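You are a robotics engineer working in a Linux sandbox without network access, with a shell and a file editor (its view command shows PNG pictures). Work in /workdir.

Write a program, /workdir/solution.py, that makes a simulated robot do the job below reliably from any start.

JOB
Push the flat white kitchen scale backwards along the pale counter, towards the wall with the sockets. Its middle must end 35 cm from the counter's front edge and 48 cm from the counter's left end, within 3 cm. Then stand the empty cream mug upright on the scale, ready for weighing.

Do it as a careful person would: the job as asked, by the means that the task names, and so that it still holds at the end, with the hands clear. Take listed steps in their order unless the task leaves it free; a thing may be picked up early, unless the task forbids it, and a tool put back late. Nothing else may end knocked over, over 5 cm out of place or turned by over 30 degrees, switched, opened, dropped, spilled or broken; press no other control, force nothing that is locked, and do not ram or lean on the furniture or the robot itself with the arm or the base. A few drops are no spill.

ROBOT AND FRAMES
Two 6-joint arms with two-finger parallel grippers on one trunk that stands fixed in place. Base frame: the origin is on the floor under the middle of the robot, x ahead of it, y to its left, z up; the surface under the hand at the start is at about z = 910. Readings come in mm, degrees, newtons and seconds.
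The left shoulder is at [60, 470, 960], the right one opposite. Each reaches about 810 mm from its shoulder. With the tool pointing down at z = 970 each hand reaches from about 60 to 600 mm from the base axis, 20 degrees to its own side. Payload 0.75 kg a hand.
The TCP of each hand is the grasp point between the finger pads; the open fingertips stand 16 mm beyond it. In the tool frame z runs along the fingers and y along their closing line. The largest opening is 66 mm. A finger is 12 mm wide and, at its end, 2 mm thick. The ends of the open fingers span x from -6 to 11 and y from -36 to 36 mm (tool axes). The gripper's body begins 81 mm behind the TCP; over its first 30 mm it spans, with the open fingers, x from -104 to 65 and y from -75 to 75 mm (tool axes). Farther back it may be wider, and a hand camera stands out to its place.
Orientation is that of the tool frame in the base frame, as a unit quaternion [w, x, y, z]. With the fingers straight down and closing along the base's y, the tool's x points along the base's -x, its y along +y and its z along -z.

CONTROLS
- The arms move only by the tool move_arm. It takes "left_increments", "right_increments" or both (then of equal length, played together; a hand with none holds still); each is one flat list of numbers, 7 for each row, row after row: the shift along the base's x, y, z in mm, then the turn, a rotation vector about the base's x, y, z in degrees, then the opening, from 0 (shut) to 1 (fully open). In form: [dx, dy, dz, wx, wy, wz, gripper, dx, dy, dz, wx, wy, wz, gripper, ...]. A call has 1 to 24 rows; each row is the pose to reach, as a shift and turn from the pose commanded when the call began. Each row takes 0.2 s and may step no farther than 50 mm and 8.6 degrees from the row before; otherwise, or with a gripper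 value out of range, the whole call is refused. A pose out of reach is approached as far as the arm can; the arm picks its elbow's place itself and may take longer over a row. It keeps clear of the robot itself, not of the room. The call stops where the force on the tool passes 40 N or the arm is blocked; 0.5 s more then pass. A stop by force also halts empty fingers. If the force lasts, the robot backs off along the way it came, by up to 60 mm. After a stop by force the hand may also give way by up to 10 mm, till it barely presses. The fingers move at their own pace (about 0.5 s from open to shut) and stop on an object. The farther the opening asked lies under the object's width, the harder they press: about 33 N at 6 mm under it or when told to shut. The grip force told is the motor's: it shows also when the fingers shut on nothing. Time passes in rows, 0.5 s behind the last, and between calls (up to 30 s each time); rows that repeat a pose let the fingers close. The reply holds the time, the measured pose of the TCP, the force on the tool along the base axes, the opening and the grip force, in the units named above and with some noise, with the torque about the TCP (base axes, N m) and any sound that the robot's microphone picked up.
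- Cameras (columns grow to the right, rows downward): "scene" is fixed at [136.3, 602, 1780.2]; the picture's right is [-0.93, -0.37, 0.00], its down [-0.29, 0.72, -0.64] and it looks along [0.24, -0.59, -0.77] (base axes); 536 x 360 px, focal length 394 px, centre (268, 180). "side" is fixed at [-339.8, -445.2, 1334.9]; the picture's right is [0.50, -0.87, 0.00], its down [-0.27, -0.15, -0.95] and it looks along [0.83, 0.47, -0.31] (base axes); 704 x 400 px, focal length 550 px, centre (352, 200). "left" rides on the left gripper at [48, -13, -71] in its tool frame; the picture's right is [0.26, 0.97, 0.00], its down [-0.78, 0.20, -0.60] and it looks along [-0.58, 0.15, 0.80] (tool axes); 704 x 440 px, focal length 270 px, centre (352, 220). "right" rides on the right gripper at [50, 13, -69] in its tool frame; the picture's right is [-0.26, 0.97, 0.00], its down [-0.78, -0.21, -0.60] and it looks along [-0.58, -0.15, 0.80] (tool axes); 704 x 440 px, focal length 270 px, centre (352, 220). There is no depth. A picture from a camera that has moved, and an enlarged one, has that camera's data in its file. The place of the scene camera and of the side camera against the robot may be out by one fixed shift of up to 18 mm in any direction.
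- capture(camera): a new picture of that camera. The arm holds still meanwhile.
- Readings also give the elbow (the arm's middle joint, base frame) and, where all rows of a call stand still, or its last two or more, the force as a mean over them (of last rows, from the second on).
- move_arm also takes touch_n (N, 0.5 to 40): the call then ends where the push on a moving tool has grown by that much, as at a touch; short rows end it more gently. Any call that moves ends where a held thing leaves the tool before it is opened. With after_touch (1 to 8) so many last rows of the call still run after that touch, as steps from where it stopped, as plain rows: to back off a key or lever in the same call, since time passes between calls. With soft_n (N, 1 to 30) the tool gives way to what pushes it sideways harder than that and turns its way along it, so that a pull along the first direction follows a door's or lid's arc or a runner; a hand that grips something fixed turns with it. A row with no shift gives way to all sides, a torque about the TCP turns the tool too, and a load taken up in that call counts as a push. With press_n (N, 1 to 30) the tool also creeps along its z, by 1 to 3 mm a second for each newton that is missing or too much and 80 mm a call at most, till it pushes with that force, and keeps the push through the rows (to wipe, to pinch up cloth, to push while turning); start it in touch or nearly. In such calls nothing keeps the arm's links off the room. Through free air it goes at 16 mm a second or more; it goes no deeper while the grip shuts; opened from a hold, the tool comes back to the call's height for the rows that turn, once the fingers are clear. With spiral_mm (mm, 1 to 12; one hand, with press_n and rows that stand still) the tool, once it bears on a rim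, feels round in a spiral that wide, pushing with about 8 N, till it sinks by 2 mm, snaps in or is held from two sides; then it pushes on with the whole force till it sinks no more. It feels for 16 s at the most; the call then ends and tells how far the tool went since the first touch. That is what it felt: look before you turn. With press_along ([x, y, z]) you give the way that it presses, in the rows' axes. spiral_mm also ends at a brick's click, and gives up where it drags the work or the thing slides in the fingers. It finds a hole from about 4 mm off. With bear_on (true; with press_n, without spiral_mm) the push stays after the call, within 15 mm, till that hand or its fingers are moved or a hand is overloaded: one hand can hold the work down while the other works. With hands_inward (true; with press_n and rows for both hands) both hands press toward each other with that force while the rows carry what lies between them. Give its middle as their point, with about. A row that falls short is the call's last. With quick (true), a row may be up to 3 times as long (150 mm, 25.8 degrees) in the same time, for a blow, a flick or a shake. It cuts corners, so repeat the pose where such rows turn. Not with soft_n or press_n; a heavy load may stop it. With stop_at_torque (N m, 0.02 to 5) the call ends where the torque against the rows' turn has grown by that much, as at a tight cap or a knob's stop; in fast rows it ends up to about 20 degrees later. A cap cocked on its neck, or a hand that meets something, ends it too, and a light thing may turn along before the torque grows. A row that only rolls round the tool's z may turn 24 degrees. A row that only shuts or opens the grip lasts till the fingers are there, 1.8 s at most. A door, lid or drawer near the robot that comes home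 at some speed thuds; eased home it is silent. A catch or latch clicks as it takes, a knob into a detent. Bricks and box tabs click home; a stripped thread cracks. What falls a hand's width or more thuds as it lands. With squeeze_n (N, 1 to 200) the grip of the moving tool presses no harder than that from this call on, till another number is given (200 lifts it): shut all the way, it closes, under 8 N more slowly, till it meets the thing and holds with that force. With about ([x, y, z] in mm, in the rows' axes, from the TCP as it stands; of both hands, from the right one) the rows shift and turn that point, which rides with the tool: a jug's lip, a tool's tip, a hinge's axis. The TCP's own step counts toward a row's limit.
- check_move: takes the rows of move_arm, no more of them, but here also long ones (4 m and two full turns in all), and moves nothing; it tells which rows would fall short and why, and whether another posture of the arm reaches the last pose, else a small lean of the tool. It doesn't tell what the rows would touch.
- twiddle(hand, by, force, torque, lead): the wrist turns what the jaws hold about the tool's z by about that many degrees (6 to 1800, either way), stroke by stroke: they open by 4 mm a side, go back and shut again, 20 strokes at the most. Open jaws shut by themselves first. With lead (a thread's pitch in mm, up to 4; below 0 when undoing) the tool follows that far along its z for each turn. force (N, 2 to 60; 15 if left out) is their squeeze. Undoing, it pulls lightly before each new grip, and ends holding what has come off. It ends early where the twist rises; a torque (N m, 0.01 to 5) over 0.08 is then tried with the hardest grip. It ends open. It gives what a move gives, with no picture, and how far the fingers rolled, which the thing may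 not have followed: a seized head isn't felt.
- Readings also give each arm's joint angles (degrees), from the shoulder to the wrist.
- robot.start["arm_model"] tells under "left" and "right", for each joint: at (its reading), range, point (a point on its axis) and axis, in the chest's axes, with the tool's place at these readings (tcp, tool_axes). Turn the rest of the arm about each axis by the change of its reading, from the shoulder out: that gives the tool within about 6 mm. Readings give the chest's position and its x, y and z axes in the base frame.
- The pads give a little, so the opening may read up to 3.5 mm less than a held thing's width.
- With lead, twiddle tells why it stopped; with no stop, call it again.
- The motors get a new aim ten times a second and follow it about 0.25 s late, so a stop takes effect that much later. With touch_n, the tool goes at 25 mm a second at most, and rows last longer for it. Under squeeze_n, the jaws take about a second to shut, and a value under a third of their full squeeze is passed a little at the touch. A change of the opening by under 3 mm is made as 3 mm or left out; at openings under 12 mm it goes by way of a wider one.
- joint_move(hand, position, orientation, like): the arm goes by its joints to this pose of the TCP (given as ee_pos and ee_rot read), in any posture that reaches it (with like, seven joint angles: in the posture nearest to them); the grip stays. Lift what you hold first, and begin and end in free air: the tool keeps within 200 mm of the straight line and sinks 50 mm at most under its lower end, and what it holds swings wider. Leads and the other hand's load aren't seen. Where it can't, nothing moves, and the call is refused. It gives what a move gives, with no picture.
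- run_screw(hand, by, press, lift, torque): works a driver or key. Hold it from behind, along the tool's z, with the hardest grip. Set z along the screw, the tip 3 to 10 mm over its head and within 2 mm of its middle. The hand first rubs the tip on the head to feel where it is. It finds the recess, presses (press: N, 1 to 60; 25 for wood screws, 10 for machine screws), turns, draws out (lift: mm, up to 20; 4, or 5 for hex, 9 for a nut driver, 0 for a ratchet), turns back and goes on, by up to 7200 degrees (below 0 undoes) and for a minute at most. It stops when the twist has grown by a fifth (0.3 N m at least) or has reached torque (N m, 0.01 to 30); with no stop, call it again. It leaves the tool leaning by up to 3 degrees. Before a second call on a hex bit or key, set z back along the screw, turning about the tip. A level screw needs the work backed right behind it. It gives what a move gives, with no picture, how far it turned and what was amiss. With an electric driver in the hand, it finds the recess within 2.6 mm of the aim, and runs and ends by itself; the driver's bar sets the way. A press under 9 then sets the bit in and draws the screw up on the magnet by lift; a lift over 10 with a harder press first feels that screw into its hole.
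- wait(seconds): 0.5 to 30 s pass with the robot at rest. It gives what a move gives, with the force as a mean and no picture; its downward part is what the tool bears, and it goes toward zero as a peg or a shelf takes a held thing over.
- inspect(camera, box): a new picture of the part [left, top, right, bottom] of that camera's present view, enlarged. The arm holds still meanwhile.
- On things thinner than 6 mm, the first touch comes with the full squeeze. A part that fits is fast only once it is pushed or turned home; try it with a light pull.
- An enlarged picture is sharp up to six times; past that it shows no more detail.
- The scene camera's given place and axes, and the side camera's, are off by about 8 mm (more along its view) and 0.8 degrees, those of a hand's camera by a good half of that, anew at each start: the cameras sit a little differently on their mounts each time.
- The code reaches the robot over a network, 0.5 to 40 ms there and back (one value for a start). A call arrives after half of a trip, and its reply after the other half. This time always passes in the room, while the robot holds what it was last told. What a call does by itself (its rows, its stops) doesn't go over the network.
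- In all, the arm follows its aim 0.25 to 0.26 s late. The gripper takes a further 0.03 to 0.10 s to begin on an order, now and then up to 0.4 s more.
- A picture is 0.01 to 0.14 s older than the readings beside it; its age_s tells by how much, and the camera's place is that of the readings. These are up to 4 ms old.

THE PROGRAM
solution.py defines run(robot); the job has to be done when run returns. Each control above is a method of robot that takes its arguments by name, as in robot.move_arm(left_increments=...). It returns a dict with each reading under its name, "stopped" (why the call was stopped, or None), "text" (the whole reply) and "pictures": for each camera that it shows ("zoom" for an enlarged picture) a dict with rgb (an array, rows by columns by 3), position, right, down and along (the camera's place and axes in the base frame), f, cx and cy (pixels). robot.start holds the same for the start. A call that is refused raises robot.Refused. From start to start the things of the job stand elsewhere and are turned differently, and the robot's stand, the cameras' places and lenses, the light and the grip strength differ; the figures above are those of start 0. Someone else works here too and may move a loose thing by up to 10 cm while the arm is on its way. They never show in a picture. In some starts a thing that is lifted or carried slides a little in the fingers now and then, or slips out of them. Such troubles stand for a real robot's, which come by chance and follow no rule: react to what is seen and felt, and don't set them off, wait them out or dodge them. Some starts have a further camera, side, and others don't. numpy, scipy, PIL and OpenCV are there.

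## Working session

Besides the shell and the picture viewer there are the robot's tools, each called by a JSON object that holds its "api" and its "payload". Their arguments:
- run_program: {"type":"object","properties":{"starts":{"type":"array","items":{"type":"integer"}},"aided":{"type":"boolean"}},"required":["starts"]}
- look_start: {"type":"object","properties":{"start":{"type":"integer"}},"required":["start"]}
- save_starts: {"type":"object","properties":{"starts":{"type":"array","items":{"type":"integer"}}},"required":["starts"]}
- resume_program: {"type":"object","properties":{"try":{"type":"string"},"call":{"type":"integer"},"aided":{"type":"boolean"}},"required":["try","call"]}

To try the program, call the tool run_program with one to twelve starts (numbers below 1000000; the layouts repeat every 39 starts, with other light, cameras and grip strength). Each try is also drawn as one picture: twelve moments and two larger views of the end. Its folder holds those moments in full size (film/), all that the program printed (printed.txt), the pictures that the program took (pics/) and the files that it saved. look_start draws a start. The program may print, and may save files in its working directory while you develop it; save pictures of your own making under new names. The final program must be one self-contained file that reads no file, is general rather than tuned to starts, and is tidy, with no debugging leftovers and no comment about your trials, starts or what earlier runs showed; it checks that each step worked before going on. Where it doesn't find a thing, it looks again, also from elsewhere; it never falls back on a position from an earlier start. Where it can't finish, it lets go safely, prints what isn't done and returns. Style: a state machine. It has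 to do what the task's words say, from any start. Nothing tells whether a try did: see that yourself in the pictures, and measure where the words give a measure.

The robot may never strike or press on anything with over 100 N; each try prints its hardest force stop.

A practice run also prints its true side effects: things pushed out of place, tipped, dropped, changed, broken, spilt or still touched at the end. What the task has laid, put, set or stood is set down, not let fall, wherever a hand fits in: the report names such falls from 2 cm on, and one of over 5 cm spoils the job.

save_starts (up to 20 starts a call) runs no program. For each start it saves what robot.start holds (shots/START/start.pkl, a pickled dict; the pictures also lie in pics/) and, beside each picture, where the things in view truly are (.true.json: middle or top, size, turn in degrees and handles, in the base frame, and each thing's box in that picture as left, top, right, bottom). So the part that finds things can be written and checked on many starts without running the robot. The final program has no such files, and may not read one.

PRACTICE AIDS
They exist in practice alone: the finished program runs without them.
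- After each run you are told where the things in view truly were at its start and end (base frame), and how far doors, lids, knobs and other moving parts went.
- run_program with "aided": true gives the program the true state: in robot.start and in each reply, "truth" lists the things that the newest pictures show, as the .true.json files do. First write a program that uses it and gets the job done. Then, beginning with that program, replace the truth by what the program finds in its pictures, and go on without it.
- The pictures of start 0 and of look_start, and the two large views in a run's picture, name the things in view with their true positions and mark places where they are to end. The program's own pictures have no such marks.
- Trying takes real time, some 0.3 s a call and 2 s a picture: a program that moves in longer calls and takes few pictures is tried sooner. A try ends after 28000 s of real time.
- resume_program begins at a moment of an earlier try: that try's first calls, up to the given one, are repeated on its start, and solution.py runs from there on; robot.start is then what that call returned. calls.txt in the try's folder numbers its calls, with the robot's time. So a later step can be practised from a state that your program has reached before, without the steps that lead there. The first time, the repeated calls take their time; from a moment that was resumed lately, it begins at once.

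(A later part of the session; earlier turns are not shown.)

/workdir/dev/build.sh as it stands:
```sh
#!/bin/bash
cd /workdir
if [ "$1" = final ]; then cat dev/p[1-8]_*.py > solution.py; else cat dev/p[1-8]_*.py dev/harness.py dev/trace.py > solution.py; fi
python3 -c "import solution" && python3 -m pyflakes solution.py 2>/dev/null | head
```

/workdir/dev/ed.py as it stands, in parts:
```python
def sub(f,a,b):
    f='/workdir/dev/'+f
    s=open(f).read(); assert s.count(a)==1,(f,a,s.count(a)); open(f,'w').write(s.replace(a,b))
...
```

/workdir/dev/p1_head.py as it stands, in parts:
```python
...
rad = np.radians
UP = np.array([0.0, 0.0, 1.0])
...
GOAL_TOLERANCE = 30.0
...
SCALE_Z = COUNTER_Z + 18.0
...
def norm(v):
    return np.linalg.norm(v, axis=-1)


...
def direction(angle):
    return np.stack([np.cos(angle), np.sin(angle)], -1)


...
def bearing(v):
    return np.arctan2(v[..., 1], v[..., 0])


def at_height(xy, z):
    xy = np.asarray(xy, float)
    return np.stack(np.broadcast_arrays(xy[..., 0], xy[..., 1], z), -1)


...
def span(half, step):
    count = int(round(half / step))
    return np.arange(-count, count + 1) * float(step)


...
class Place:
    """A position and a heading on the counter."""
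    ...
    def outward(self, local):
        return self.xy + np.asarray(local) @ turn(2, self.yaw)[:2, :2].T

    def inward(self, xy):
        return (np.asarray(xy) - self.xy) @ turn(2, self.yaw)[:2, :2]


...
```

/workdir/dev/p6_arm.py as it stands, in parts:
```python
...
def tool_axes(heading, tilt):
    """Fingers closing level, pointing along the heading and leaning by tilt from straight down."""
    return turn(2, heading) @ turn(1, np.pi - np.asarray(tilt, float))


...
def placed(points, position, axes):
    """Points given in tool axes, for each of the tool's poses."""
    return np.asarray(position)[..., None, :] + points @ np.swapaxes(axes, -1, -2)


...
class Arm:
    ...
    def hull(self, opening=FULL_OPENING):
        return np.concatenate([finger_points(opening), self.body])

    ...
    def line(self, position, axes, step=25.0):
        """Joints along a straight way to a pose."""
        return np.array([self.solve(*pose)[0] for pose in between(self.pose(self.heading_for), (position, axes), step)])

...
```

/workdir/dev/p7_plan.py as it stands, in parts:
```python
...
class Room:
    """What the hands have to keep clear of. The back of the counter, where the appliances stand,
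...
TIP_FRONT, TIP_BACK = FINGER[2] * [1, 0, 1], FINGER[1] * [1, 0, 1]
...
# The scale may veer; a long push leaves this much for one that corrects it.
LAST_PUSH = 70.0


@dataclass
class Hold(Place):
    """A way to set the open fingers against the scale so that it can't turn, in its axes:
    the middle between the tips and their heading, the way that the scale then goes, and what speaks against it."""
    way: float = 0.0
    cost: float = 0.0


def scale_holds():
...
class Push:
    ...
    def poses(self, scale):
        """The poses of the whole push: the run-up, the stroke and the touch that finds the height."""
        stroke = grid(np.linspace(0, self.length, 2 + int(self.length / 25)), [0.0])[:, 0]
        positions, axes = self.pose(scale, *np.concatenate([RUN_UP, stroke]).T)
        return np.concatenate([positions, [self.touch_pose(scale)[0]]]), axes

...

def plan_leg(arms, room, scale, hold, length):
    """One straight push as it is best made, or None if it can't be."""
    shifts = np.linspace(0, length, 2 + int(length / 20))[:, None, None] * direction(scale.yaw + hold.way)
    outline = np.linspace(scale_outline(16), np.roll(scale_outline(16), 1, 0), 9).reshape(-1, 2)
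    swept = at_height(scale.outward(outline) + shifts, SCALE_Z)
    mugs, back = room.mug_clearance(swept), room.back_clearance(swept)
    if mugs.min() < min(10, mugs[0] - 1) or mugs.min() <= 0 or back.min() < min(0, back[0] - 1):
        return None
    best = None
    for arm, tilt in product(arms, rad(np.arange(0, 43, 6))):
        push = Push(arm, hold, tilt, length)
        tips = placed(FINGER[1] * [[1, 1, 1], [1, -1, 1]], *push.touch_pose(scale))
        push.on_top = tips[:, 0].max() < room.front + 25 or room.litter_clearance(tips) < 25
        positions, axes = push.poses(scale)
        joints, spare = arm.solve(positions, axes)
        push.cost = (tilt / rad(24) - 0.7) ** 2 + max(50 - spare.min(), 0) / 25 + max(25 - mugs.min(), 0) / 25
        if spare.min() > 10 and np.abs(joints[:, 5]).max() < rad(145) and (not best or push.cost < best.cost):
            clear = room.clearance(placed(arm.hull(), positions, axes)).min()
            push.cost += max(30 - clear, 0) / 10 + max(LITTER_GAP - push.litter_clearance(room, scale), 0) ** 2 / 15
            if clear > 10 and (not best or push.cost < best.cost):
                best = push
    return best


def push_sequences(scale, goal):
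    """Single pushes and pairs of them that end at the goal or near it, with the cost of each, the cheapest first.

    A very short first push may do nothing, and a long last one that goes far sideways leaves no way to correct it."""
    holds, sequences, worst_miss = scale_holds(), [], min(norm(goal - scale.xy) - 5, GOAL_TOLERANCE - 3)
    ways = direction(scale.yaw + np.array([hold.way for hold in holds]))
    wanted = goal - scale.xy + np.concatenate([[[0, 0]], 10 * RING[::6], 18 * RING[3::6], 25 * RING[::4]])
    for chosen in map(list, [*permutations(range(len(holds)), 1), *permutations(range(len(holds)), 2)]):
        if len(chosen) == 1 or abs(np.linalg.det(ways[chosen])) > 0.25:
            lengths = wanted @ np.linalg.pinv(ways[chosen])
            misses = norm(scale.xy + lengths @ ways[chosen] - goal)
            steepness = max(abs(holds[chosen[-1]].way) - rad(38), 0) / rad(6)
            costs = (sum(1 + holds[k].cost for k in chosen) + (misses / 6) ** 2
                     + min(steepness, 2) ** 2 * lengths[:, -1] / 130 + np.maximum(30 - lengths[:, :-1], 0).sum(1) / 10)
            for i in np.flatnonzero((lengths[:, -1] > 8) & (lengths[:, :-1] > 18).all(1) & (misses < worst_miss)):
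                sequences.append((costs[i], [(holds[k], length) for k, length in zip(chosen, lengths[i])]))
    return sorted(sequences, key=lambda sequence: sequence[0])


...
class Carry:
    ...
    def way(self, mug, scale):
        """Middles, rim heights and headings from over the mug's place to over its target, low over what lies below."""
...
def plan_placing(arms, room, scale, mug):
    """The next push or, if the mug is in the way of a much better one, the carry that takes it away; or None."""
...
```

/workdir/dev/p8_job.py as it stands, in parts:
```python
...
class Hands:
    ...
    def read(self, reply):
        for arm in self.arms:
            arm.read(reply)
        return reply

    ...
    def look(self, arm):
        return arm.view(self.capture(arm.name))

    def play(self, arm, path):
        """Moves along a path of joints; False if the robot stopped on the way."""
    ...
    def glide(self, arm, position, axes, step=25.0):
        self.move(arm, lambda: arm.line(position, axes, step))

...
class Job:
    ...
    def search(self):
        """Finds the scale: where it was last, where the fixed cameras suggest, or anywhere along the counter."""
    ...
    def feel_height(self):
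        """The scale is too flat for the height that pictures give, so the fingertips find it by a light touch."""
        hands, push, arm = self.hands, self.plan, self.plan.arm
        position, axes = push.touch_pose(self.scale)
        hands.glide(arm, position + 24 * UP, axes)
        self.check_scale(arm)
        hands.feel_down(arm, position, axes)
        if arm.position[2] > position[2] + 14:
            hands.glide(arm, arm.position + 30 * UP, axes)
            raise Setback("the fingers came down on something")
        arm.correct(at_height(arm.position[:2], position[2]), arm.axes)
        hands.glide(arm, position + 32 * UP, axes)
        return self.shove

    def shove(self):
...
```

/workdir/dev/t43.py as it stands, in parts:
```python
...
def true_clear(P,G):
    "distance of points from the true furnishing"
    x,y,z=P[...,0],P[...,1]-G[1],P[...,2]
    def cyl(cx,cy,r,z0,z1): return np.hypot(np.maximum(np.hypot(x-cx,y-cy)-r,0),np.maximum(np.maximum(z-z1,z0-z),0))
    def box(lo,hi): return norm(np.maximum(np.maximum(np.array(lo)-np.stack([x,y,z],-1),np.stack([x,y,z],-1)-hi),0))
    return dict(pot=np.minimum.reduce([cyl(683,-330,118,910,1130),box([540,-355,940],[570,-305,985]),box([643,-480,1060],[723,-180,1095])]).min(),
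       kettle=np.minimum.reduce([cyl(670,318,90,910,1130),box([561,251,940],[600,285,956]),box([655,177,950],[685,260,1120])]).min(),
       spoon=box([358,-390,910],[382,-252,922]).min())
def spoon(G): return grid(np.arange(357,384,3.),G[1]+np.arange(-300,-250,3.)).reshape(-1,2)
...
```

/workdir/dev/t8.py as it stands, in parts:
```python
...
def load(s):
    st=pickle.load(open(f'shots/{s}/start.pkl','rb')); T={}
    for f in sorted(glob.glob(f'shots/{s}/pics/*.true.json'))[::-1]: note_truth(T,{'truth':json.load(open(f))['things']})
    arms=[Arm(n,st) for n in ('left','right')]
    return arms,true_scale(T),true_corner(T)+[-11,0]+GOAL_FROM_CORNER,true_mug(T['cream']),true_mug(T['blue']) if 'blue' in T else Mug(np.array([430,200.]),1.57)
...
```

View /workdir/runs/022_start95/film.png

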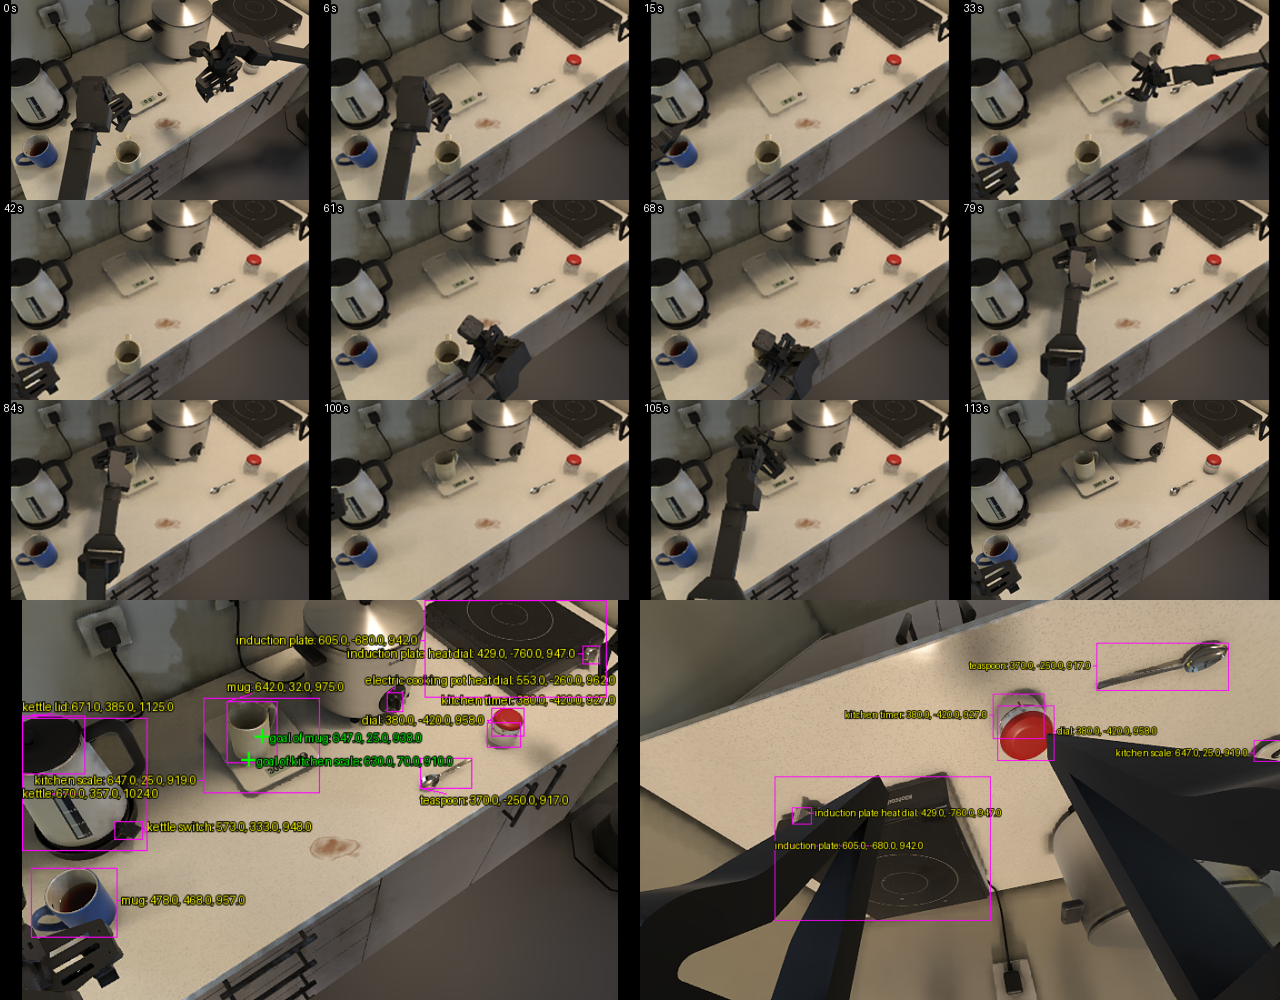

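```bash
cd /workdir && cat dev/harness.py dev/trace.py; cat dev/t64.py; cat dev/hack_drop.py; sed -n 1,30p runs/022_start95/calls.txt | cut -c1-150
```

```text
# ======== development only
import pickle, traceback, time
np.set_printoptions(precision=1,suppress=True,linewidth=200)
def note_truth(truth,r):
    T=r.get('truth') or []
    m=sorted([t for t in T if t['name']=='mug'],key=lambda t:t['centre'][1])
    for t in T: truth[t['name']]=t
    if len(m)==2 and 'blue' not in truth: truth['blue']=m[1]
    if 'blue' in truth and m:
        d=[norm(np.array(t['centre'])-truth['blue']['centre']) for t in m]
        for t,e in zip(m,d):
            truth['blue' if (e==min(d) and (len(m)==2 or e<15)) else 'cream']=t
    elif m: truth['cream']=m[0]
def true_mug(t): return Mug(np.array(t['centre'][:2])-19*direction(rad(t['yaw'])),rad(t['yaw']),t['centre'][2]+47.5)
def true_scale(T): return Place(np.array(T['kitchen scale']['centre'][:2]),rad(T['kitchen scale']['yaw']+90))
def true_corner(T): return np.array([280,T['tea counter worktop']['top'][1]+750])
class Spy:
    def __init__(s,robot): s._r=robot; s.start=robot.start; s.Refused=robot.Refused; s.log=[('start',{},robot.start)]; s.truth={}; note_truth(s.truth,robot.start)
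    def __getattr__(s,n):
        f=getattr(s._r,n)
        def g(**k):
            r=f(**k); s.log.append((n,k,r)); note_truth(s.truth,r); return r
        return g
    def mark(s,tag,**k): s.log.append(('mark',dict(tag=tag,**k),{}))
    def save(s): pickle.dump(s.log,open('log.pkl','wb'))

_run=run
def run(robot):
    spy=Spy(robot); job=Job(spy); T=spy.truth; out=open('trace.txt','w')
    def log(*a): print(*a,file=out,flush=True)
    def ncall(): return sum(n not in('mark','start') for n,_,_ in spy.log)
    def clock(): return [r['clock'] for _,_,r in spy.log if 'clock' in r][-1]
    def truth():
        s=''
        if 'kitchen scale' in T:
            S=true_scale(T); s+=f' |TS{S.xy}{np.degrees(S.yaw):.0f}'
            if job.scale is not None: s+=f' d{job.scale.xy-S.xy}{np.degrees(wrap(job.scale.yaw-S.yaw)):.1f}'
        if 'cream' in T:
            M=true_mug(T['cream']); s+=f' TM{M.xy} z{T["cream"]["foot_top_z"][0]} t{T["cream"]["tilt"]}'
            if job.mug is not None: s+=f' d{job.mug.xy-M.xy}{None if job.mug.yaw is None else round(np.degrees(wrap(job.mug.yaw-M.yaw)))}'
        return s
    now=['']
    def wrap_state(n):
        f=getattr(job,n)
        def g(*a):
            now[0]=n; extra=''
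            p=job.plan
            if n=='push': extra=f' {p.arm.name} hold{np.degrees(p.hold.yaw):.0f} tilt{np.degrees(p.tilt):.0f} len{p.length:.0f} top{int(p.on_top)}'
            if n=='pick_up': extra=f' {p.pinch.arm.name} s{p.pinch.side} t{np.degrees(p.pinch.tilt):.0f} h{np.degrees(p.heading):.0f} turn{np.degrees(p.turn):.0f} to{p.target.xy}{p.target.rim}'
            if n=='choose': extra=f' miss{job.goal-job.scale.xy} others{[m.xy for m in job.other_mugs]} lit{len(job.litter)}'
            log(f'#{ncall()} {clock():.0f}s {n.upper()}{extra}{truth()}')
            try: return f(*a)
            except Exception as e: log('  !!',repr(e)); raise
        g.__name__=n; setattr(job,n,g)
    for n in STATES:
        if hasattr(job,n): wrap_state(n)
    h=job.hands; cap=h.capture; play=h.play
    def capture(camera):
        spy.mark(now[0],errors={a.name:(a.shift.copy(),a.twist.copy()) for a in h.arms}); p=cap(camera); log(f'  #{ncall()} pic {camera}{truth()}'); return p
    h.capture=capture
    def play_(arm,path):
        ok=play(arm,path); P=arm.pose(path[-1])[0]; r=spy.log[-1][2]
        if not ok or now[0] in VERBOSE or norm(arm.position-P)>15: log(f'  #{ncall()} mv {arm.name[0]} at{arm.position} err{arm.position-P} F{np.array(r[arm.name+"_force"])} w{arm.width}',f'BIG sag{np.degrees(arm.sag)}' if norm(arm.position-P)>15 else '','' if ok else 'STOP '+r['stopped'][:70])
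        return ok
    h.play=play_
    for a in h.arms:
        def tr(view,a=a,f=a.trust):
            P=a.position.copy(); A=a.axes.copy(); f(view); log(f'    trust {a.name[0]} dP{a.position-P} dA{np.degrees(rotation_vector(a.axes@A.T))} tw{np.degrees(rotation_vector(a.twist))} tcp{a.position-a.reading[0]} cal{a.calibrated}')
        a.trust=tr
    global scale_drift
    drift_=scale_drift
    def scale_drift(*a):
        d=drift_(*a); log('    drift',d); return d
    try: job.run()
    except Exception: log(traceback.format_exc()); print('CRASH',traceback.format_exc()[-400:])
    finally:
        log(f'#{ncall()} {clock():.0f}s END{truth()}'); spy.save()
STATES='search survey find_mug choose push feel_height shove pick_up carry set_down recover right_mug'.split()
VERBOSE=('push','feel_height','shove','pick_up','carry','set_down')
src=open('dev/t43.py').read().split("if __name__=='__main__':\n    mode")[0]
src=src.replace("x,y,z=P[...,0],P[...,1]-G[1]","x,y,z=P[...,0]-DX,P[...,1]-G[1]").replace("np.arange(357,384,3.)","DX+np.arange(357,384,3.)").replace("S.xy[0]>345 and S.xy[0]<650","S.xy[0]>345+DX and S.xy[0]<650+DX").replace("M.xy[0]>295","M.xy[0]>295+DX")
exec(src)
mode,DX,GY,seed=sys.argv[1],float(sys.argv[2]),sys.argv[3],int(sys.argv[4]); rnd=np.random.default_rng(seed); nb=n=0
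for s in range(20):
    arms,S0,G,M0,B=load(s)
    d=np.array([DX,0 if GY=='same' else float(GY)-G[1]]); G=G+d; S0=replace(S0,xy=S0.xy+d); M0=replace(M0,xy=M0.xy+d); B=replace(B,xy=B.xy+d)
    S,M=S0,M0
    for _ in range(100):
        d=rnd.uniform(55,100)*direction(rnd.uniform(0,7))
        if mode=='scale':
            S=Place(S0.xy+d,rad(rnd.normal(0,4)))
            if free_scale(S,G,(M,B)): break
        elif mode=='mug':
            M=Mug(M0.xy+d,M0.yaw+rnd.normal(0,.2))
            if free_mug(M,S,G,B): break
        else: break
    out,bad=episode(arms,S,G,M,B,rnd,mode!='scale',mode=='slip'); n+=1; nb+=bool(bad)
    print('BAD' if bad else 'ok ',s,f'G{G[1]:.0f} S{(S.xy-G).round()}{np.degrees(S.yaw):.0f}',out,bad,flush=True)
print('TOTAL',nb,n)
_carry=Job.carry
def carry(self):
    if getattr(self,'dropped',0) or self.plan.target.rim<1010: return _carry(self)
    self.dropped=1
    hands, pinch, arm = self.hands, self.pinch, self.pinch.arm
    xy, rims, headings = self.plan.way(self.mug, self.scale)
    hands.settle(arm, *pinch.pose(xy[0], rims[0], headings[0]), 8.0)
    out=-45+int(abs(hands.robot.start['left_ee_pos'][0])*10)%90
    t=np.linspace(0,len(xy)-1,400); P=np.stack([np.interp(t,np.arange(len(xy)),c) for c in (*xy.T,rims,headings)],-1)
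    signed=from_scale(self.scale,P[:,:2])+np.minimum((np.abs(self.scale.inward(P[:,:2]))-SCALE_HALF).max(1),0)
    k=np.flatnonzero(signed>out)[-1]; P=P[np.linspace(0,k,2+int(t[k])).astype(int)]
    path=arm.solve(*pinch.pose(P[:,:2],P[:,2],P[:,3]))[0]
    hands.move(arm, lambda: path[np.argmin(norm(path - arm.joints)):])
    self.mug=replace(self.mug,xy=P[-1,:2]); print('drop at',out)
    hands.grip(arm,20.0); hands.robot.wait(seconds=1)
    raise Setback('dropped on purpose')
Job.carry=carry
1 0.3 s capture
2 1.4 s capture
3 6.3 s move_arm
4 10.2 s move_arm
5 10.2 s capture
6 14.8 s move_arm
7 14.8 s capture
8 19.4 s move_arm
9 19.4 s capture
10 27.4 s move_arm
11 28.1 s move_arm
12 31.9 s move_arm
13 33.2 s move_arm
14 33.2 s capture
15 35.2 s move_arm
16 35.2 s capture
17 37.8 s move_arm
18 41.5 s move_arm
19 46.1 s move_arm
20 46.1 s capture
21 49.8 s move_arm
22 49.8 s capture
23 61.4 s move_arm
24 62.4 s move_arm
25 62.4 s capture
26 64.2 s move_arm
27 64.2 s capture
28 66.0 s move_arm
29 67.7 s move_arm
30 69.2 s move_arm
```

```bash
cd /workdir && cat dev/t43.py; grep -l "top1" runs/*/trace.txt | tail -20; nproc
```

```text
exec(open('dev/t8.py').read().split("if __name__")[0])
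def true_clear(P,G):
    "distance of points from the true furnishing"
    x,y,z=P[...,0],P[...,1]-G[1],P[...,2]
    def cyl(cx,cy,r,z0,z1): return np.hypot(np.maximum(np.hypot(x-cx,y-cy)-r,0),np.maximum(np.maximum(z-z1,z0-z),0))
    def box(lo,hi): return norm(np.maximum(np.maximum(np.array(lo)-np.stack([x,y,z],-1),np.stack([x,y,z],-1)-hi),0))
    return dict(pot=np.minimum.reduce([cyl(683,-330,118,910,1130),box([540,-355,940],[570,-305,985]),box([643,-480,1060],[723,-180,1095])]).min(),
       kettle=np.minimum.reduce([cyl(670,318,90,910,1130),box([561,251,940],[600,285,956]),box([655,177,950],[685,260,1120])]).min(),
       spoon=box([358,-390,910],[382,-252,922]).min())
def spoon(G): return grid(np.arange(357,384,3.),G[1]+np.arange(-300,-250,3.)).reshape(-1,2)
def free_scale(S,G,mugs):
    P=at_height(S.outward(np.concatenate([scale_outline(96),np.linspace([-110,-85],[110,-85],20),np.linspace([-110,85],[110,85],20)])),915)
    return S.xy[0]>345 and S.xy[0]<650 and min(true_clear(P,G).values())>3 and Room(G,mugs).mug_clearance(P)>3
def free_mug(M,S,G,B):
    P=carried_points(M.xy[None],np.array([M.rim]),np.array([M.yaw]))[0]
    return M.xy[0]>295 and from_scale(S,M.xy)>42 and from_scale(S,P[:,:2]).min()>2 and B.distance(P).min()>3 and min(true_clear(P,G).values())>3
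def episode(arms,S,G,M,B,rnd,load=False,slip=False):
    out='';pushes=0; bad=''; t=time.time()
    for it in range(12):
        miss=norm(G-S.xy)
        if miss<=11+1.5*pushes or pushes>=9: break
        p=plan_placing(arms,Room(G,(B,),None,spoon(G)),S,M)
        if p is None: out+=' NONE'; break
        if isinstance(p,Carry): M=Mug(p.target.xy,M.yaw+p.turn); out+=' clear'; continue
        c=true_clear(placed(p.arm.hull(),*p.poses(S)),G)
        for k,v in c.items():
            if v<6: bad+=f' {k}{v:.0f}'
        h=np.degrees(p.hold.yaw); out+=f' {p.arm.name[0]}{h:.0f}t{np.degrees(p.tilt):.0f}L{p.length:.0f}'
        veer=rad(rnd.normal(-3.3,2.5)) if p.arm.name=='right' and 10<h<80 else rad(rnd.normal(0,1.5))
        flat=abs(h)<1 or abs(h)>80
        S=Place(S.xy+(p.length+rnd.normal(-1,4))*direction(S.yaw+p.hold.way+(rad(rnd.normal(1,2)) if flat else veer))+[0,3*flat],S.yaw+(rad(1) if flat else veer*p.length/82)); pushes+=1
    miss=norm(G-S.xy)
    if miss>22: bad+=f' MISS{G-S.xy}'
    if load:
        for it in range(4):
            c=plan_loading(arms,Room(G,(B,)),S,M)
            if not c: bad+=f' NOCARRY{M.xy-[0,G[1]]}{np.degrees(M.yaw):.0f}'; break
            out+=f' {c.pinch.arm.name[0].upper()}{np.degrees(c.pinch.tilt):.0f}'
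            xy,rims,hd=c.way(M,S); cc=true_clear(placed(c.pinch.arm.hull(),*c.pinch.pose(xy,rims,hd)),G)
            for k,v in cc.items():
                if v<6: bad+=f' m{k}{v:.0f}'
            if slip:
                k=rnd.integers(len(xy)//3,len(xy)); at=xy[k]+rnd.normal(0,12,2); on=(np.abs(S.inward(at))<SCALE_HALF-3).all()
                while not on and from_scale(S,at)<40: at=at+3*unit(at-S.xy)
                M=Mug(at,M.yaw+hd[k]-hd[0]+rnd.normal(0,.3),(SCALE_Z if on else COUNTER_Z)+MUG_HEIGHT); slip=False; out+=' slip'
                if on_scale(M,S): break
                continue
            if c.target.rim>1010: break
            M=Mug(c.target.xy,M.yaw+c.turn)
        else: bad+=' LOOP'
    return out+f' ={miss:.0f} {time.time()-t:.0f}s',bad
if __name__=='__main__':
    mode,N,seed=sys.argv[1],int(sys.argv[2]),int(sys.argv[3]); rnd=np.random.default_rng(seed); nb=n=0
    for s in range(20):
        arms,S0,G,M0,B=load(s)
        for i in range(N):
            S,M=S0,M0
            for _ in range(100):
                d=rnd.uniform(55,100)*direction(rnd.uniform(0,7))
                if mode=='scale':
                    S=Place(S0.xy+d,rad(rnd.normal(0,4)))
                    if free_scale(S,G,(M,B)): break
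                elif mode=='mug':
                    M=Mug(M0.xy+d,M0.yaw+rnd.normal(0,.2))
                    if free_mug(M,S,G,B): break
                else: break
            out,bad=episode(arms,S,G,M,B,rnd,mode!='scale',mode=='slip'); n+=1; nb+=bool(bad)
            print('BAD' if bad else 'ok ',s,f'G{G[1]:.0f} S{(S.xy-[0,G[1]]).round()}{np.degrees(S.yaw):.0f}',out,bad,flush=True)
    print('TOTAL',nb,n)
runs/016_start83/trace.txt
runs/016_start87/trace.txt
runs/016_start96/trace.txt
runs/017_start49/trace.txt
runs/017_start81/trace.txt
runs/017_start88/trace.txt
runs/017_start96/trace.txt
runs/018_start120/trace.txt
runs/018_start122/trace.txt
runs/018_start79/trace.txt
runs/018_start92/trace.txt
runs/021_start100/trace.txt
runs/021_start22/trace.txt
runs/022_start139/trace.txt
runs/022_start22/trace.txt
runs/022_start46/trace.txt
runs/022_start85/trace.txt
runs/022_start86/trace.txt
runs/022_start90/trace.txt
runs/022_start92/trace.txt
2
```

```bash
cd /workdir && cat > dev/t66.py <<'E'
import glob,re,numpy as np
seen={}
for f in sorted(glob.glob('runs/*/trace.txt')):
    t=open(f).read(); st=int(f.split('start')[1].split('/')[0])
    S=[(m.start(),np.array([float(m[1]),float(m[2])])) for m in re.finditer(r'\|TS\[\s*([-\d.]+)\s+([-\d.]+)\s*\]',t)]
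    if not S: continue
    first_shove=t.find('SHOVE'); first_shove=len(t) if first_shove<0 else first_shove
    m=re.search(r'CHOOSE miss\[\s*([-\d.]+)\s+([-\d.]+)\s*\].*?\|TS\[\s*([-\d.]+)\s+([-\d.]+)\s*\]',t)
    if not m: continue
    G=np.array([float(m[1])+float(m[3]),float(m[2])+float(m[4])])
    pre=[s for p,s in S if p<first_shove+3000]
    j=[(a,b) for a,b in zip(pre,pre[1:]) if np.linalg.norm(a-b)>50]
    seen[st]=(G.round(),(S[0][1]-G).round(),(j[0][1]-G).round() if j else None)
for st in sorted(seen,key=lambda s:(s%39,s)): print(st%39,st,*seen[st])
E
python dev/t66.py
```

```text
0 0 [ 625. -178.] [-141.  -76.] None
0 39 [ 626. -177.] [-142.  -76.] [-194. -102.]
0 78 [ 626. -177.] [-142.  -76.] [-154.  -13.]
0 117 [ 629. -175.] [-145.  -78.] None
1 1 [ 625. -129.] [-182.  103.] None
1 40 [ 628. -129.] [-185.  103.] None
1 79 [ 627. -131.] [-184.  105.] [-242.   37.]
1 118 [ 627. -129.] [-184.  103.] None
2 2 [ 625. -127.] [-209.   67.] None
2 41 [ 626. -127.] [-210.   67.] None
2 80 [ 628. -128.] [-212.   68.] None
2 119 [ 628. -128.] [-212.   68.] None
3 3 [ 625. -125.] [-227.  -65.] None
3 42 [ 627. -127.] [-229.  -63.] None
3 81 [ 626. -129.] [-228.  -61.] None
3 120 [ 627. -129.] [-229.  -61.] None
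4 4 [ 624. -130.] [-162.  -10.] None
4 43 [ 626. -127.] [-164.  -13.] [-140.   31.]
4 82 [ 627. -127.] [-165.  -13.] None
4 121 [ 628. -126.] [-166.  -14.] [-101.  -19.]
5 5 [ 625. -125.] [-255.  -40.] None
5 44 [ 627. -123.] [-257.  -42.] [-252. -108.]
5 83 [ 627. -126.] [-257.  -39.] [-228.  -91.]
5 122 [ 627. -126.] [-257.  -40.] None
6 6 [ 624. -128.] [-173.  -73.] None
6 45 [ 626. -129.] [-175.  -72.] [-238.  -49.]
6 84 [ 627. -128.] [-176.  -73.] None
7 7 [ 625. -127.] [-200. -103.] None
7 46 [ 627. -130.] [-202. -100.] None
7 85 [ 626. -128.] [-201. -102.] None
8 8 [ 625. -127.] [-255.   48.] None
8 47 [ 627. -126.] [-257.   47.] None
8 86 [ 627. -129.] [-257.   50.] [-249.  -16.]
9 9 [ 625. -177.] [-217.  -55.] None
9 48 [ 628. -176.] [-220.  -56.] [-244. -121.]
9 87 [ 627. -177.] [-219.  -55.] None
10 10 [ 625. -126.] [-233.    2.] None
10 49 [ 628. -126.] [-236.    2.] None
10 88 [ 627. -126.] [-235.    2.] None
11 11 [ 625. -129.] [-158.   22.] None
11 50 [ 627. -128.] [-160.   21.] None
11 89 [ 628. -128.] [-161.   21.] [-168.  -50.]
12 12 [ 625. -174.] [-262.  -96.] [-215. -137.]
12 51 [ 628. -175.] [-265.  -95.] [-209. -119.]
12 90 [ 628. -177.] [-265.  -93.] None
13 13 [ 624. -126.] [-186.   59.] None
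13 52 [ 626. -125.] [-188.   58.] None
13 91 [ 627. -127.] [-188.   60.] None
14 14 [625.  76.] [-259.  -47.] None
14 53 [628.  74.] [-262.  -45.] [-235. -108.]
14 92 [628.  74.] [-262.  -45.] None
15 15 [ 625. -177.] [-203. -113.] None
15 54 [ 629. -177.] [-207. -113.] None
15 93 [ 627. -174.] [-205. -116.] None
16 55 [ 626. -177.] [-207.  -62.] None
16 94 [ 627. -175.] [-208.  -64.] None
17 17 [624.  71.] [-65. -24.] None
17 56 [626.  70.] [-67. -22.] None
17 95 [628.  72.] [-69. -24.] [ 19. -46.]
18 57 [ 627. -126.] [-257.  -72.] None
18 96 [ 626. -124.] [-256.  -74.] [-236. -122.]
19 19 [ 625. -176.] [-208. -137.] None
19 58 [ 628. -177.] [-210. -136.] [-152. -101.]
19 97 [ 626. -175.] [-209. -138.] None
22 22 [677. 226.] [-255. -147.] None
22 61 [677. 225.] [-255. -146.] [-199. -127.]
22 100 [677. 226.] [-255. -148.] [-191. -126.]
22 139 [675. 226.] [-253. -147.] None
30 69 [ 674. -127.] [-77.  -0.] None
30 108 [ 675. -130.] [-78.   3.] None
```

```bash
cd /workdir && mkdir -p dev/bak022 && cp dev/p[1-8]_*.py dev/bak022/ && python - <<'E'
import sys; sys.path.insert(0,'/workdir/dev')
from ed import *
P='dev/p7_plan.py'
sub(P,'''    the middle between the tips and their heading, the way that the scale then goes, and what speaks against it."""
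    way: float = 0.0
    cost: float = 0.0
''','''    the middle between the tips and their heading, the way that the scale then goes, and what speaks against it."""
    way: float = 0.0
    cost: float = 0.0
    pressed: bool = False
''')
sub(P,'''def plan_leg(arms, room, scale, hold, length):''','''class Drag(Push):
    """A push with the fingertips pressed on the scale's bare top, for where its sides are out of reach."""

    def pose(self, scale, along, height=0.0):
        axes = tool_axes(scale.yaw + self.hold.yaw, self.tilt)
        tips = scale.outward(self.hold.xy + np.maximum(along, 0)[..., None] * direction(self.hold.way))
        return at_height(tips, SCALE_Z + height) - axes @ TIP_BACK, axes

    def touch_pose(self, scale):
        return self.pose(scale, 0.0)


def plan_leg(arms, room, scale, hold, length):''')
sub(P,'''        push = Push(arm, hold, tilt, length)
''','''        push = (Drag if hold.pressed else Push)(arm, hold, tilt, length)
''')
sub(P,'''    return sorted(sequences, key=lambda sequence: sequence[0])
''','''    left = scale.inward(goal)
    if GOAL_TOLERANCE - 8 < norm(left) < LONGEST_DRAG:
        sequences += [(DRAG_COST + abs(heading), [(Hold(BARE_TOP, heading, bearing(left), pressed=True), norm(left))])
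                      for heading in rad(span(45, 15))]
    return sorted(sequences, key=lambda sequence: sequence[0])
''')
sub(P,'''LAST_PUSH = 70.0
''','''LAST_PUSH = 70.0

# Where fingertips may press on the scale, well clear of its button; they do so only for want of a better push.
BARE_TOP, LONGEST_DRAG, DRAG_COST = np.array([-40.0, 12.0]), 130.0, 20.0
''')
J='dev/p8_job.py'
sub(J,'''        hands.glide(arm, position + 32 * UP, axes)
        return self.shove
''','''        if isinstance(push, Drag):
            return self.drag
        hands.glide(arm, position + 32 * UP, axes)
        return self.shove

    def drag(self):
        """Bears lightly on the scale's top and slides it a short way."""
        hands, push, arm, start = self.hands, self.plan, self.plan.arm, self.scale
        self.pushes += 1
        self.tried.clear()
        for along in np.linspace(0, min(push.length, 60), 4):
            hands.play(arm, arm.line(*push.pose(start, along, -8.0), 4.0))
            hands.look(arm)
        self.scale = Place(start.xy + (arm.position - push.touch_pose(start)[0])[:2], start.yaw)
        hands.glide(arm, arm.position + 45 * UP, arm.axes, 8.0)
        return self.survey
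''')
sub('dev/trace.py',"feel_height shove pick_up","feel_height shove drag pick_up")
sub('dev/trace.py',"'shove','pick_up'","'shove','drag','pick_up'")
sub('dev/trace.py',"top{int(p.on_top)}'","top{int(p.on_top)} {type(p).__name__}'")
E
dev/build.sh; cat dev/t8.py | head -40; cat > dev/t67.py <<'E'
exec(open('dev/t43.py').read().split("if __name__=='__main__':\n    mode")[0])
arms,S0,G,M0,B=load(17)
print(G,S0,M0,B)
for xy in ([647,25],[660,70],[680,90],[640,120],[600,130],[600,0]):
    t=time.time(); p=plan_placing(arms,Room(G,(B,),None,spoon(G)),Place(np.array(xy,float),-.03),M0)
    print(xy,type(p).__name__,p and (p.arm.name,np.degrees(p.hold.yaw),np.degrees(p.tilt),p.length,p.cost,true_clear(placed(p.arm.hull(),*p.poses(Place(np.array(xy,float),-.03))),G)),round(time.time()-t,1))
E
python dev/t67.py
```

```text
exec(open('dev/data.py').read())
def load(s):
    st=pickle.load(open(f'shots/{s}/start.pkl','rb')); T={}
    for f in sorted(glob.glob(f'shots/{s}/pics/*.true.json'))[::-1]: note_truth(T,{'truth':json.load(open(f))['things']})
    arms=[Arm(n,st) for n in ('left','right')]
    return arms,true_scale(T),true_corner(T)+[-11,0]+GOAL_FROM_CORNER,true_mug(T['cream']),true_mug(T['blue']) if 'blue' in T else Mug(np.array([430,200.]),1.57)
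if __name__=='__main__':
  for s in range(20):
    arms,S,G,M,B=load(s); out=f'{s} {G-S.xy}'; t=time.time()
    for i in range(3):
        if norm(G-S.xy)<14: break
        p=plan_push(arms,Room(G,(M,B)),S)
        if p is None: out+=' NONE'; break
        cl=Room(G,(M,B)).clearance(placed(p.arm.hull(),*p.pose(S,np.linspace(-22,norm(p.shift),10)))).min()
        out+=f' | {p.arm.name[0]} h{np.degrees(p.hold.yaw):.0f} t{np.degrees(p.tilt):.0f} {np.round(p.shift)} c{cl:.0f}'; S=Place(S.xy+p.shift,S.yaw)
    t1=time.time(); c=plan_loading(arms,Room(G,(B,)),Place(G),M)
    out+=' || '+(f'{c.pinch.arm.name[0]} s{c.pinch.side} t{np.degrees(c.pinch.tilt):.0f} h{np.degrees(c.heading):.0f} turn{np.degrees(c.turn):.0f} off{norm(c.target.xy-G):.0f} sp{c.pinch.arm.solve(*c.pinch.pose(M.xy,M.rim+17,c.heading))[1]:.0f},{c.pinch.arm.solve(*c.pinch.pose(c.target.xy,c.target.rim+17,c.heading+c.turn))[1]:.0f} G{G[1]:.0f} {c.cost:.1f}' if c else 'NONE')
    print(out,round(t1-t,1),round(time.time()-t1,1))
[627.  70.] Place(xy=array([559.,  47.]), yaw=np.float64(0.0)) Mug(xy=array([301.5, 230.5]), yaw=np.float64(-0.5235987755982988), rim=1004.5) Mug(xy=array([478., 449.]), yaw=np.float64(1.5707963267948966), rim=1004.5)
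[647, 25] NoneType None 0.3
[660, 70] NoneType None 0.1
[680, 90] NoneType None 0.1
[640, 120] NoneType None 0.5
[600, 130] Push ('left', np.float64(-66.0), np.float64(18.0), np.float64(62.59835907320201), np.float64(12.472260691000612), {'pot': np.float64(212.7323560832843), 'kettle': np.float64(34.661470709952255), 'spoon': np.float64(338.9967109778789)}) 14.1
[600, 0] NoneType None 25.6Traceback (most recent call last):
  File "<stdin>", line 4, in <module>
  File "/workdir/dev/ed.py", line 3, in sub
    s=open(f).read(); assert s.count(a)==1,(f,a,s.count(a)); open(f,'w').write(s.replace(a,b))
      ~~~~^^^
FileNotFoundError: [Errno 2] No such file or directory: '/workdir/dev/dev/p7_plan.py'
```

```bash
cd /workdir && cat dev/ed.py; python - <<'E'
import sys; sys.path.insert(0,'/workdir/dev')
from ed import *
P='p7_plan.py'
sub(P,'''    the middle between the tips and their heading, the way that the scale then goes, and what speaks against it."""
    way: float = 0.0
    cost: float = 0.0
''','''    the middle between the tips and their heading, the way that the scale then goes, and what speaks against it."""
    way: float = 0.0
    cost: float = 0.0
    pressed: bool = False
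''')
sub(P,'''def plan_leg(arms, room, scale, hold, length):''','''class Drag(Push):
    """A push with the fingertips pressed on the scale's bare top, for where its sides are out of reach."""

    def pose(self, scale, along, height=0.0):
        axes = tool_axes(scale.yaw + self.hold.yaw, self.tilt)
        tips = scale.outward(self.hold.xy + np.maximum(along, 0)[..., None] * direction(self.hold.way))
        return at_height(tips, SCALE_Z + height) - axes @ TIP_BACK, axes

    def touch_pose(self, scale):
        return self.pose(scale, 0.0)


def plan_leg(arms, room, scale, hold, length):''')
sub(P,'''        push = Push(arm, hold, tilt, length)
''','''        push = (Drag if hold.pressed else Push)(arm, hold, tilt, length)
''')
sub(P,'''    return sorted(sequences, key=lambda sequence: sequence[0])
''','''    left = scale.inward(goal)
    if GOAL_TOLERANCE - 8 < norm(left) < LONGEST_DRAG:
        sequences += [(DRAG_COST + abs(heading), [(Hold(BARE_TOP, heading, bearing(left), pressed=True), norm(left))])
                      for heading in rad(span(45, 15))]
    return sorted(sequences, key=lambda sequence: sequence[0])
''')
sub(P,'''LAST_PUSH = 70.0
''','''LAST_PUSH = 70.0

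# Where fingertips may press on the scale, well clear of its button; they do so only for want of a better push.
BARE_TOP, LONGEST_DRAG, DRAG_COST = np.array([-40.0, 12.0]), 130.0, 20.0
''')
J='p8_job.py'
sub(J,'''        hands.glide(arm, position + 32 * UP, axes)
        return self.shove
''','''        if isinstance(push, Drag):
            return self.drag
        hands.glide(arm, position + 32 * UP, axes)
        return self.shove

    def drag(self):
        """Bears lightly on the scale's top and slides it a short way."""
        hands, push, arm, start = self.hands, self.plan, self.plan.arm, self.scale
        self.pushes += 1
        self.tried.clear()
        for along in np.linspace(0, min(push.length, 60), 4):
            hands.play(arm, arm.line(*push.pose(start, along, -8.0), 4.0))
            hands.look(arm)
        self.scale = Place(start.xy + (arm.position - push.touch_pose(start)[0])[:2], start.yaw)
        hands.glide(arm, arm.position + 45 * UP, arm.axes, 8.0)
        return self.survey
''')
sub('trace.py',"feel_height shove pick_up","feel_height shove drag pick_up")
sub('trace.py',"'shove','pick_up'","'shove','drag','pick_up'")
sub('trace.py',"top{int(p.on_top)}'","top{int(p.on_top)} {type(p).__name__}'")
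E
dev/build.sh; python dev/t67.py
```

```text
def sub(f,a,b):
    f='/workdir/dev/'+f
    s=open(f).read(); assert s.count(a)==1,(f,a,s.count(a)); open(f,'w').write(s.replace(a,b))
def between(f,a,b,new):
    f='/workdir/dev/'+f
    s=open(f).read(); i=s.index(a); j=s.index(b,i) if b else len(s); open(f,'w').write(s[:i]+new+s[j:])
[627.  70.] Place(xy=array([559.,  47.]), yaw=np.float64(0.0)) Mug(xy=array([301.5, 230.5]), yaw=np.float64(-0.5235987755982988), rim=1004.5) Mug(xy=array([478., 449.]), yaw=np.float64(1.5707963267948966), rim=1004.5)
[647, 25] Drag ('left', np.float64(-29.999999999999996), np.float64(42.0), np.float64(49.24428900898053), np.float64(22.8823615013593), {'pot': np.float64(129.15520221739965), 'kettle': np.float64(99.76791802272149), 'spoon': np.float64(239.31641972454887)}) 0.3
[660, 70] Drag ('left', np.float64(-29.999999999999996), np.float64(42.0), np.float64(33.0), np.float64(22.227966522382097), {'pot': np.float64(164.17993385298402), 'kettle': np.float64(81.54200672365864), 'spoon': np.float64(268.7342814894555)}) 0.1
[680, 90] Drag ('left', np.float64(-14.999999999999998), np.float64(42.0), np.float64(56.64803615307419), np.float64(22.413855343532788), {'pot': np.float64(163.28534957508919), 'kettle': np.float64(67.49307358891784), 'spoon': np.float64(250.80592649789156)}) 0.1
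[640, 120] Drag ('left', np.float64(-14.999999999999998), np.float64(36.0), np.float64(51.66236541235796), np.float64(21.1549432261304), {'pot': np.float64(168.0536419782316), 'kettle': np.float64(68.13398399175988), 'spoon': np.float64(254.19838566158504)}) 0.4
[600, 130] Push ('left', np.float64(-66.0), np.float64(18.0), np.float64(62.59835907320201), np.float64(12.472260691000612), {'pot': np.float64(212.7323560832843), 'kettle': np.float64(34.661470709952255), 'spoon': np.float64(338.9967109778789)}) 13.8
[600, 0] Drag ('left', np.float64(-29.999999999999996), np.float64(42.0), np.float64(75.02666192761077), np.float64(22.204035026393118), {'pot': np.float64(129.89319892207004), 'kettle': np.float64(99.76791802272149), 'spoon': np.float64(197.02246299314976)}) 20.0
```

{"api": "run_program", "payload": {"starts": [95], "aided": true}}

```text
start 95: the program ran to its end; ended at 187 s after 105 calls; force stops 0; side effects: none; picture: runs/023_start95/film.png
truly, at the start (base frame, mm): kitchen scale middle [559.0, 47.0, 919.0], turned -90.0 degrees; tea counter worktop top [579.0, -200.0, 910.0], turned -90.0 degrees; mug middle [318.0, 221.0, 957.0], turned -30.0 degrees; teaspoon middle [370.0, -250.0, 917.0], turned 90.0 degrees; kitchen scale tare button middle [473.0, -8.0, 929.0], slid to -0.0 (shut 0.0, open 2.0); mug middle [478.0, 468.0, 957.0], turned 90.0 degrees; kettle switch middle [573.0, 333.0, 948.0], turned to 0.0 degrees (shut 0.0, open 14.0); electric cooking pot heat dial middle [553.0, -260.0, 962.0], turned to 210.0 degrees (shut 210.0, open 0.0); kettle lid middle [671.0, 385.0, 1125.0], turned to -0.0 degrees (shut 0.0, open 82.0); top tea counter drawer middle [516.0, 238.0, 787.0], slid to 0.0 (shut 0.0, open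 475.0); kettle middle [670.0, 357.0, 1024.0], turned -90.0 degrees; dial middle [380.0, -420.0, 958.0], turned to 0.0 degrees (shut 0.0, open 355.0); kitchen timer middle [380.0, -420.0, 927.0], turned -90.0 degrees; kettle base middle [670.0, 388.0, 921.0], turned -90.0 degrees; electric cooking pot lid middle [683.0, -260.0, 1125.0], turned -90.0 degrees
truly, at the end (base frame, mm): kitchen scale middle [633.0, 68.0, 919.0], turned -91.0 degrees; tea counter worktop top [579.0, -200.0, 910.0], turned -90.0 degrees; mug middle [657.0, 62.0, 975.0], turned -65.0 degrees; dial middle [380.0, -420.0, 958.0], turned to 0.0 degrees (shut 0.0, open 355.0); kitchen timer middle [380.0, -420.0, 927.0], turned -90.0 degrees; mug middle [478.0, 468.0, 957.0], turned 90.0 degrees; teaspoon middle [370.0, -250.0, 917.0], turned 90.0 degrees; induction plate heat dial middle [429.0, -760.0, 947.0], turned to 210.0 degrees (shut 210.0, open 0.0); kettle switch middle [573.0, 333.0, 948.0], turned to 0.0 degrees (shut 0.0, open 14.0); electric cooking pot heat dial middle [553.0, -260.0, 962.0], turned to 210.0 degrees (shut 210.0, open 0.0); kettle lid middle [671.0, 385.0, 1125.0], turned to -0.0 degrees (shut 0.0, open 82.0); induction plate middle [605.0, -680.0, 942.0], turned -90.0 degrees; kettle middle [670.0, 357.0, 1024.0], turned -90.0 degrees
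truly, parts that move: kitchen scale tare button slides from 0 (shut) to 2 (open) mm: -0 at the start, -0 to -0 on the way, -0 at the end; kettle switch turns from 0 (shut) to 14 (open) degrees: 0 at the start, 0 to 0 on the way, 0 at the end; electric cooking pot heat dial turns from 210 (shut) to 0 (open) degrees: 210 at the start, 210 to 210 on the way, 210 at the end; kettle lid turns from 0 (shut) to 82 (open) degrees: -0 at the start, -0 to -0 on the way, -0 at the end; top tea counter drawer slides from 0 (shut) to 475 (open) mm: 0 at the start, 0 to 0 on the way, 0 at the end; dial turns from 0 (shut) to 355 (open) degrees: 0 at the start, 0 to 0 on the way, 0 at the end; induction plate heat dial turns from 210 (shut) to 0 (open) degrees: 210 at the start, 210 to 210 on the way, 210 at the end; second tea counter drawer slides from 0 (shut) to 475 (open) mm: 0 at the start, 0 to 0 on the way, 0 at the end
pick_up: the fingers missed the mug's wall
carry: the mug slipped out
Done.
```

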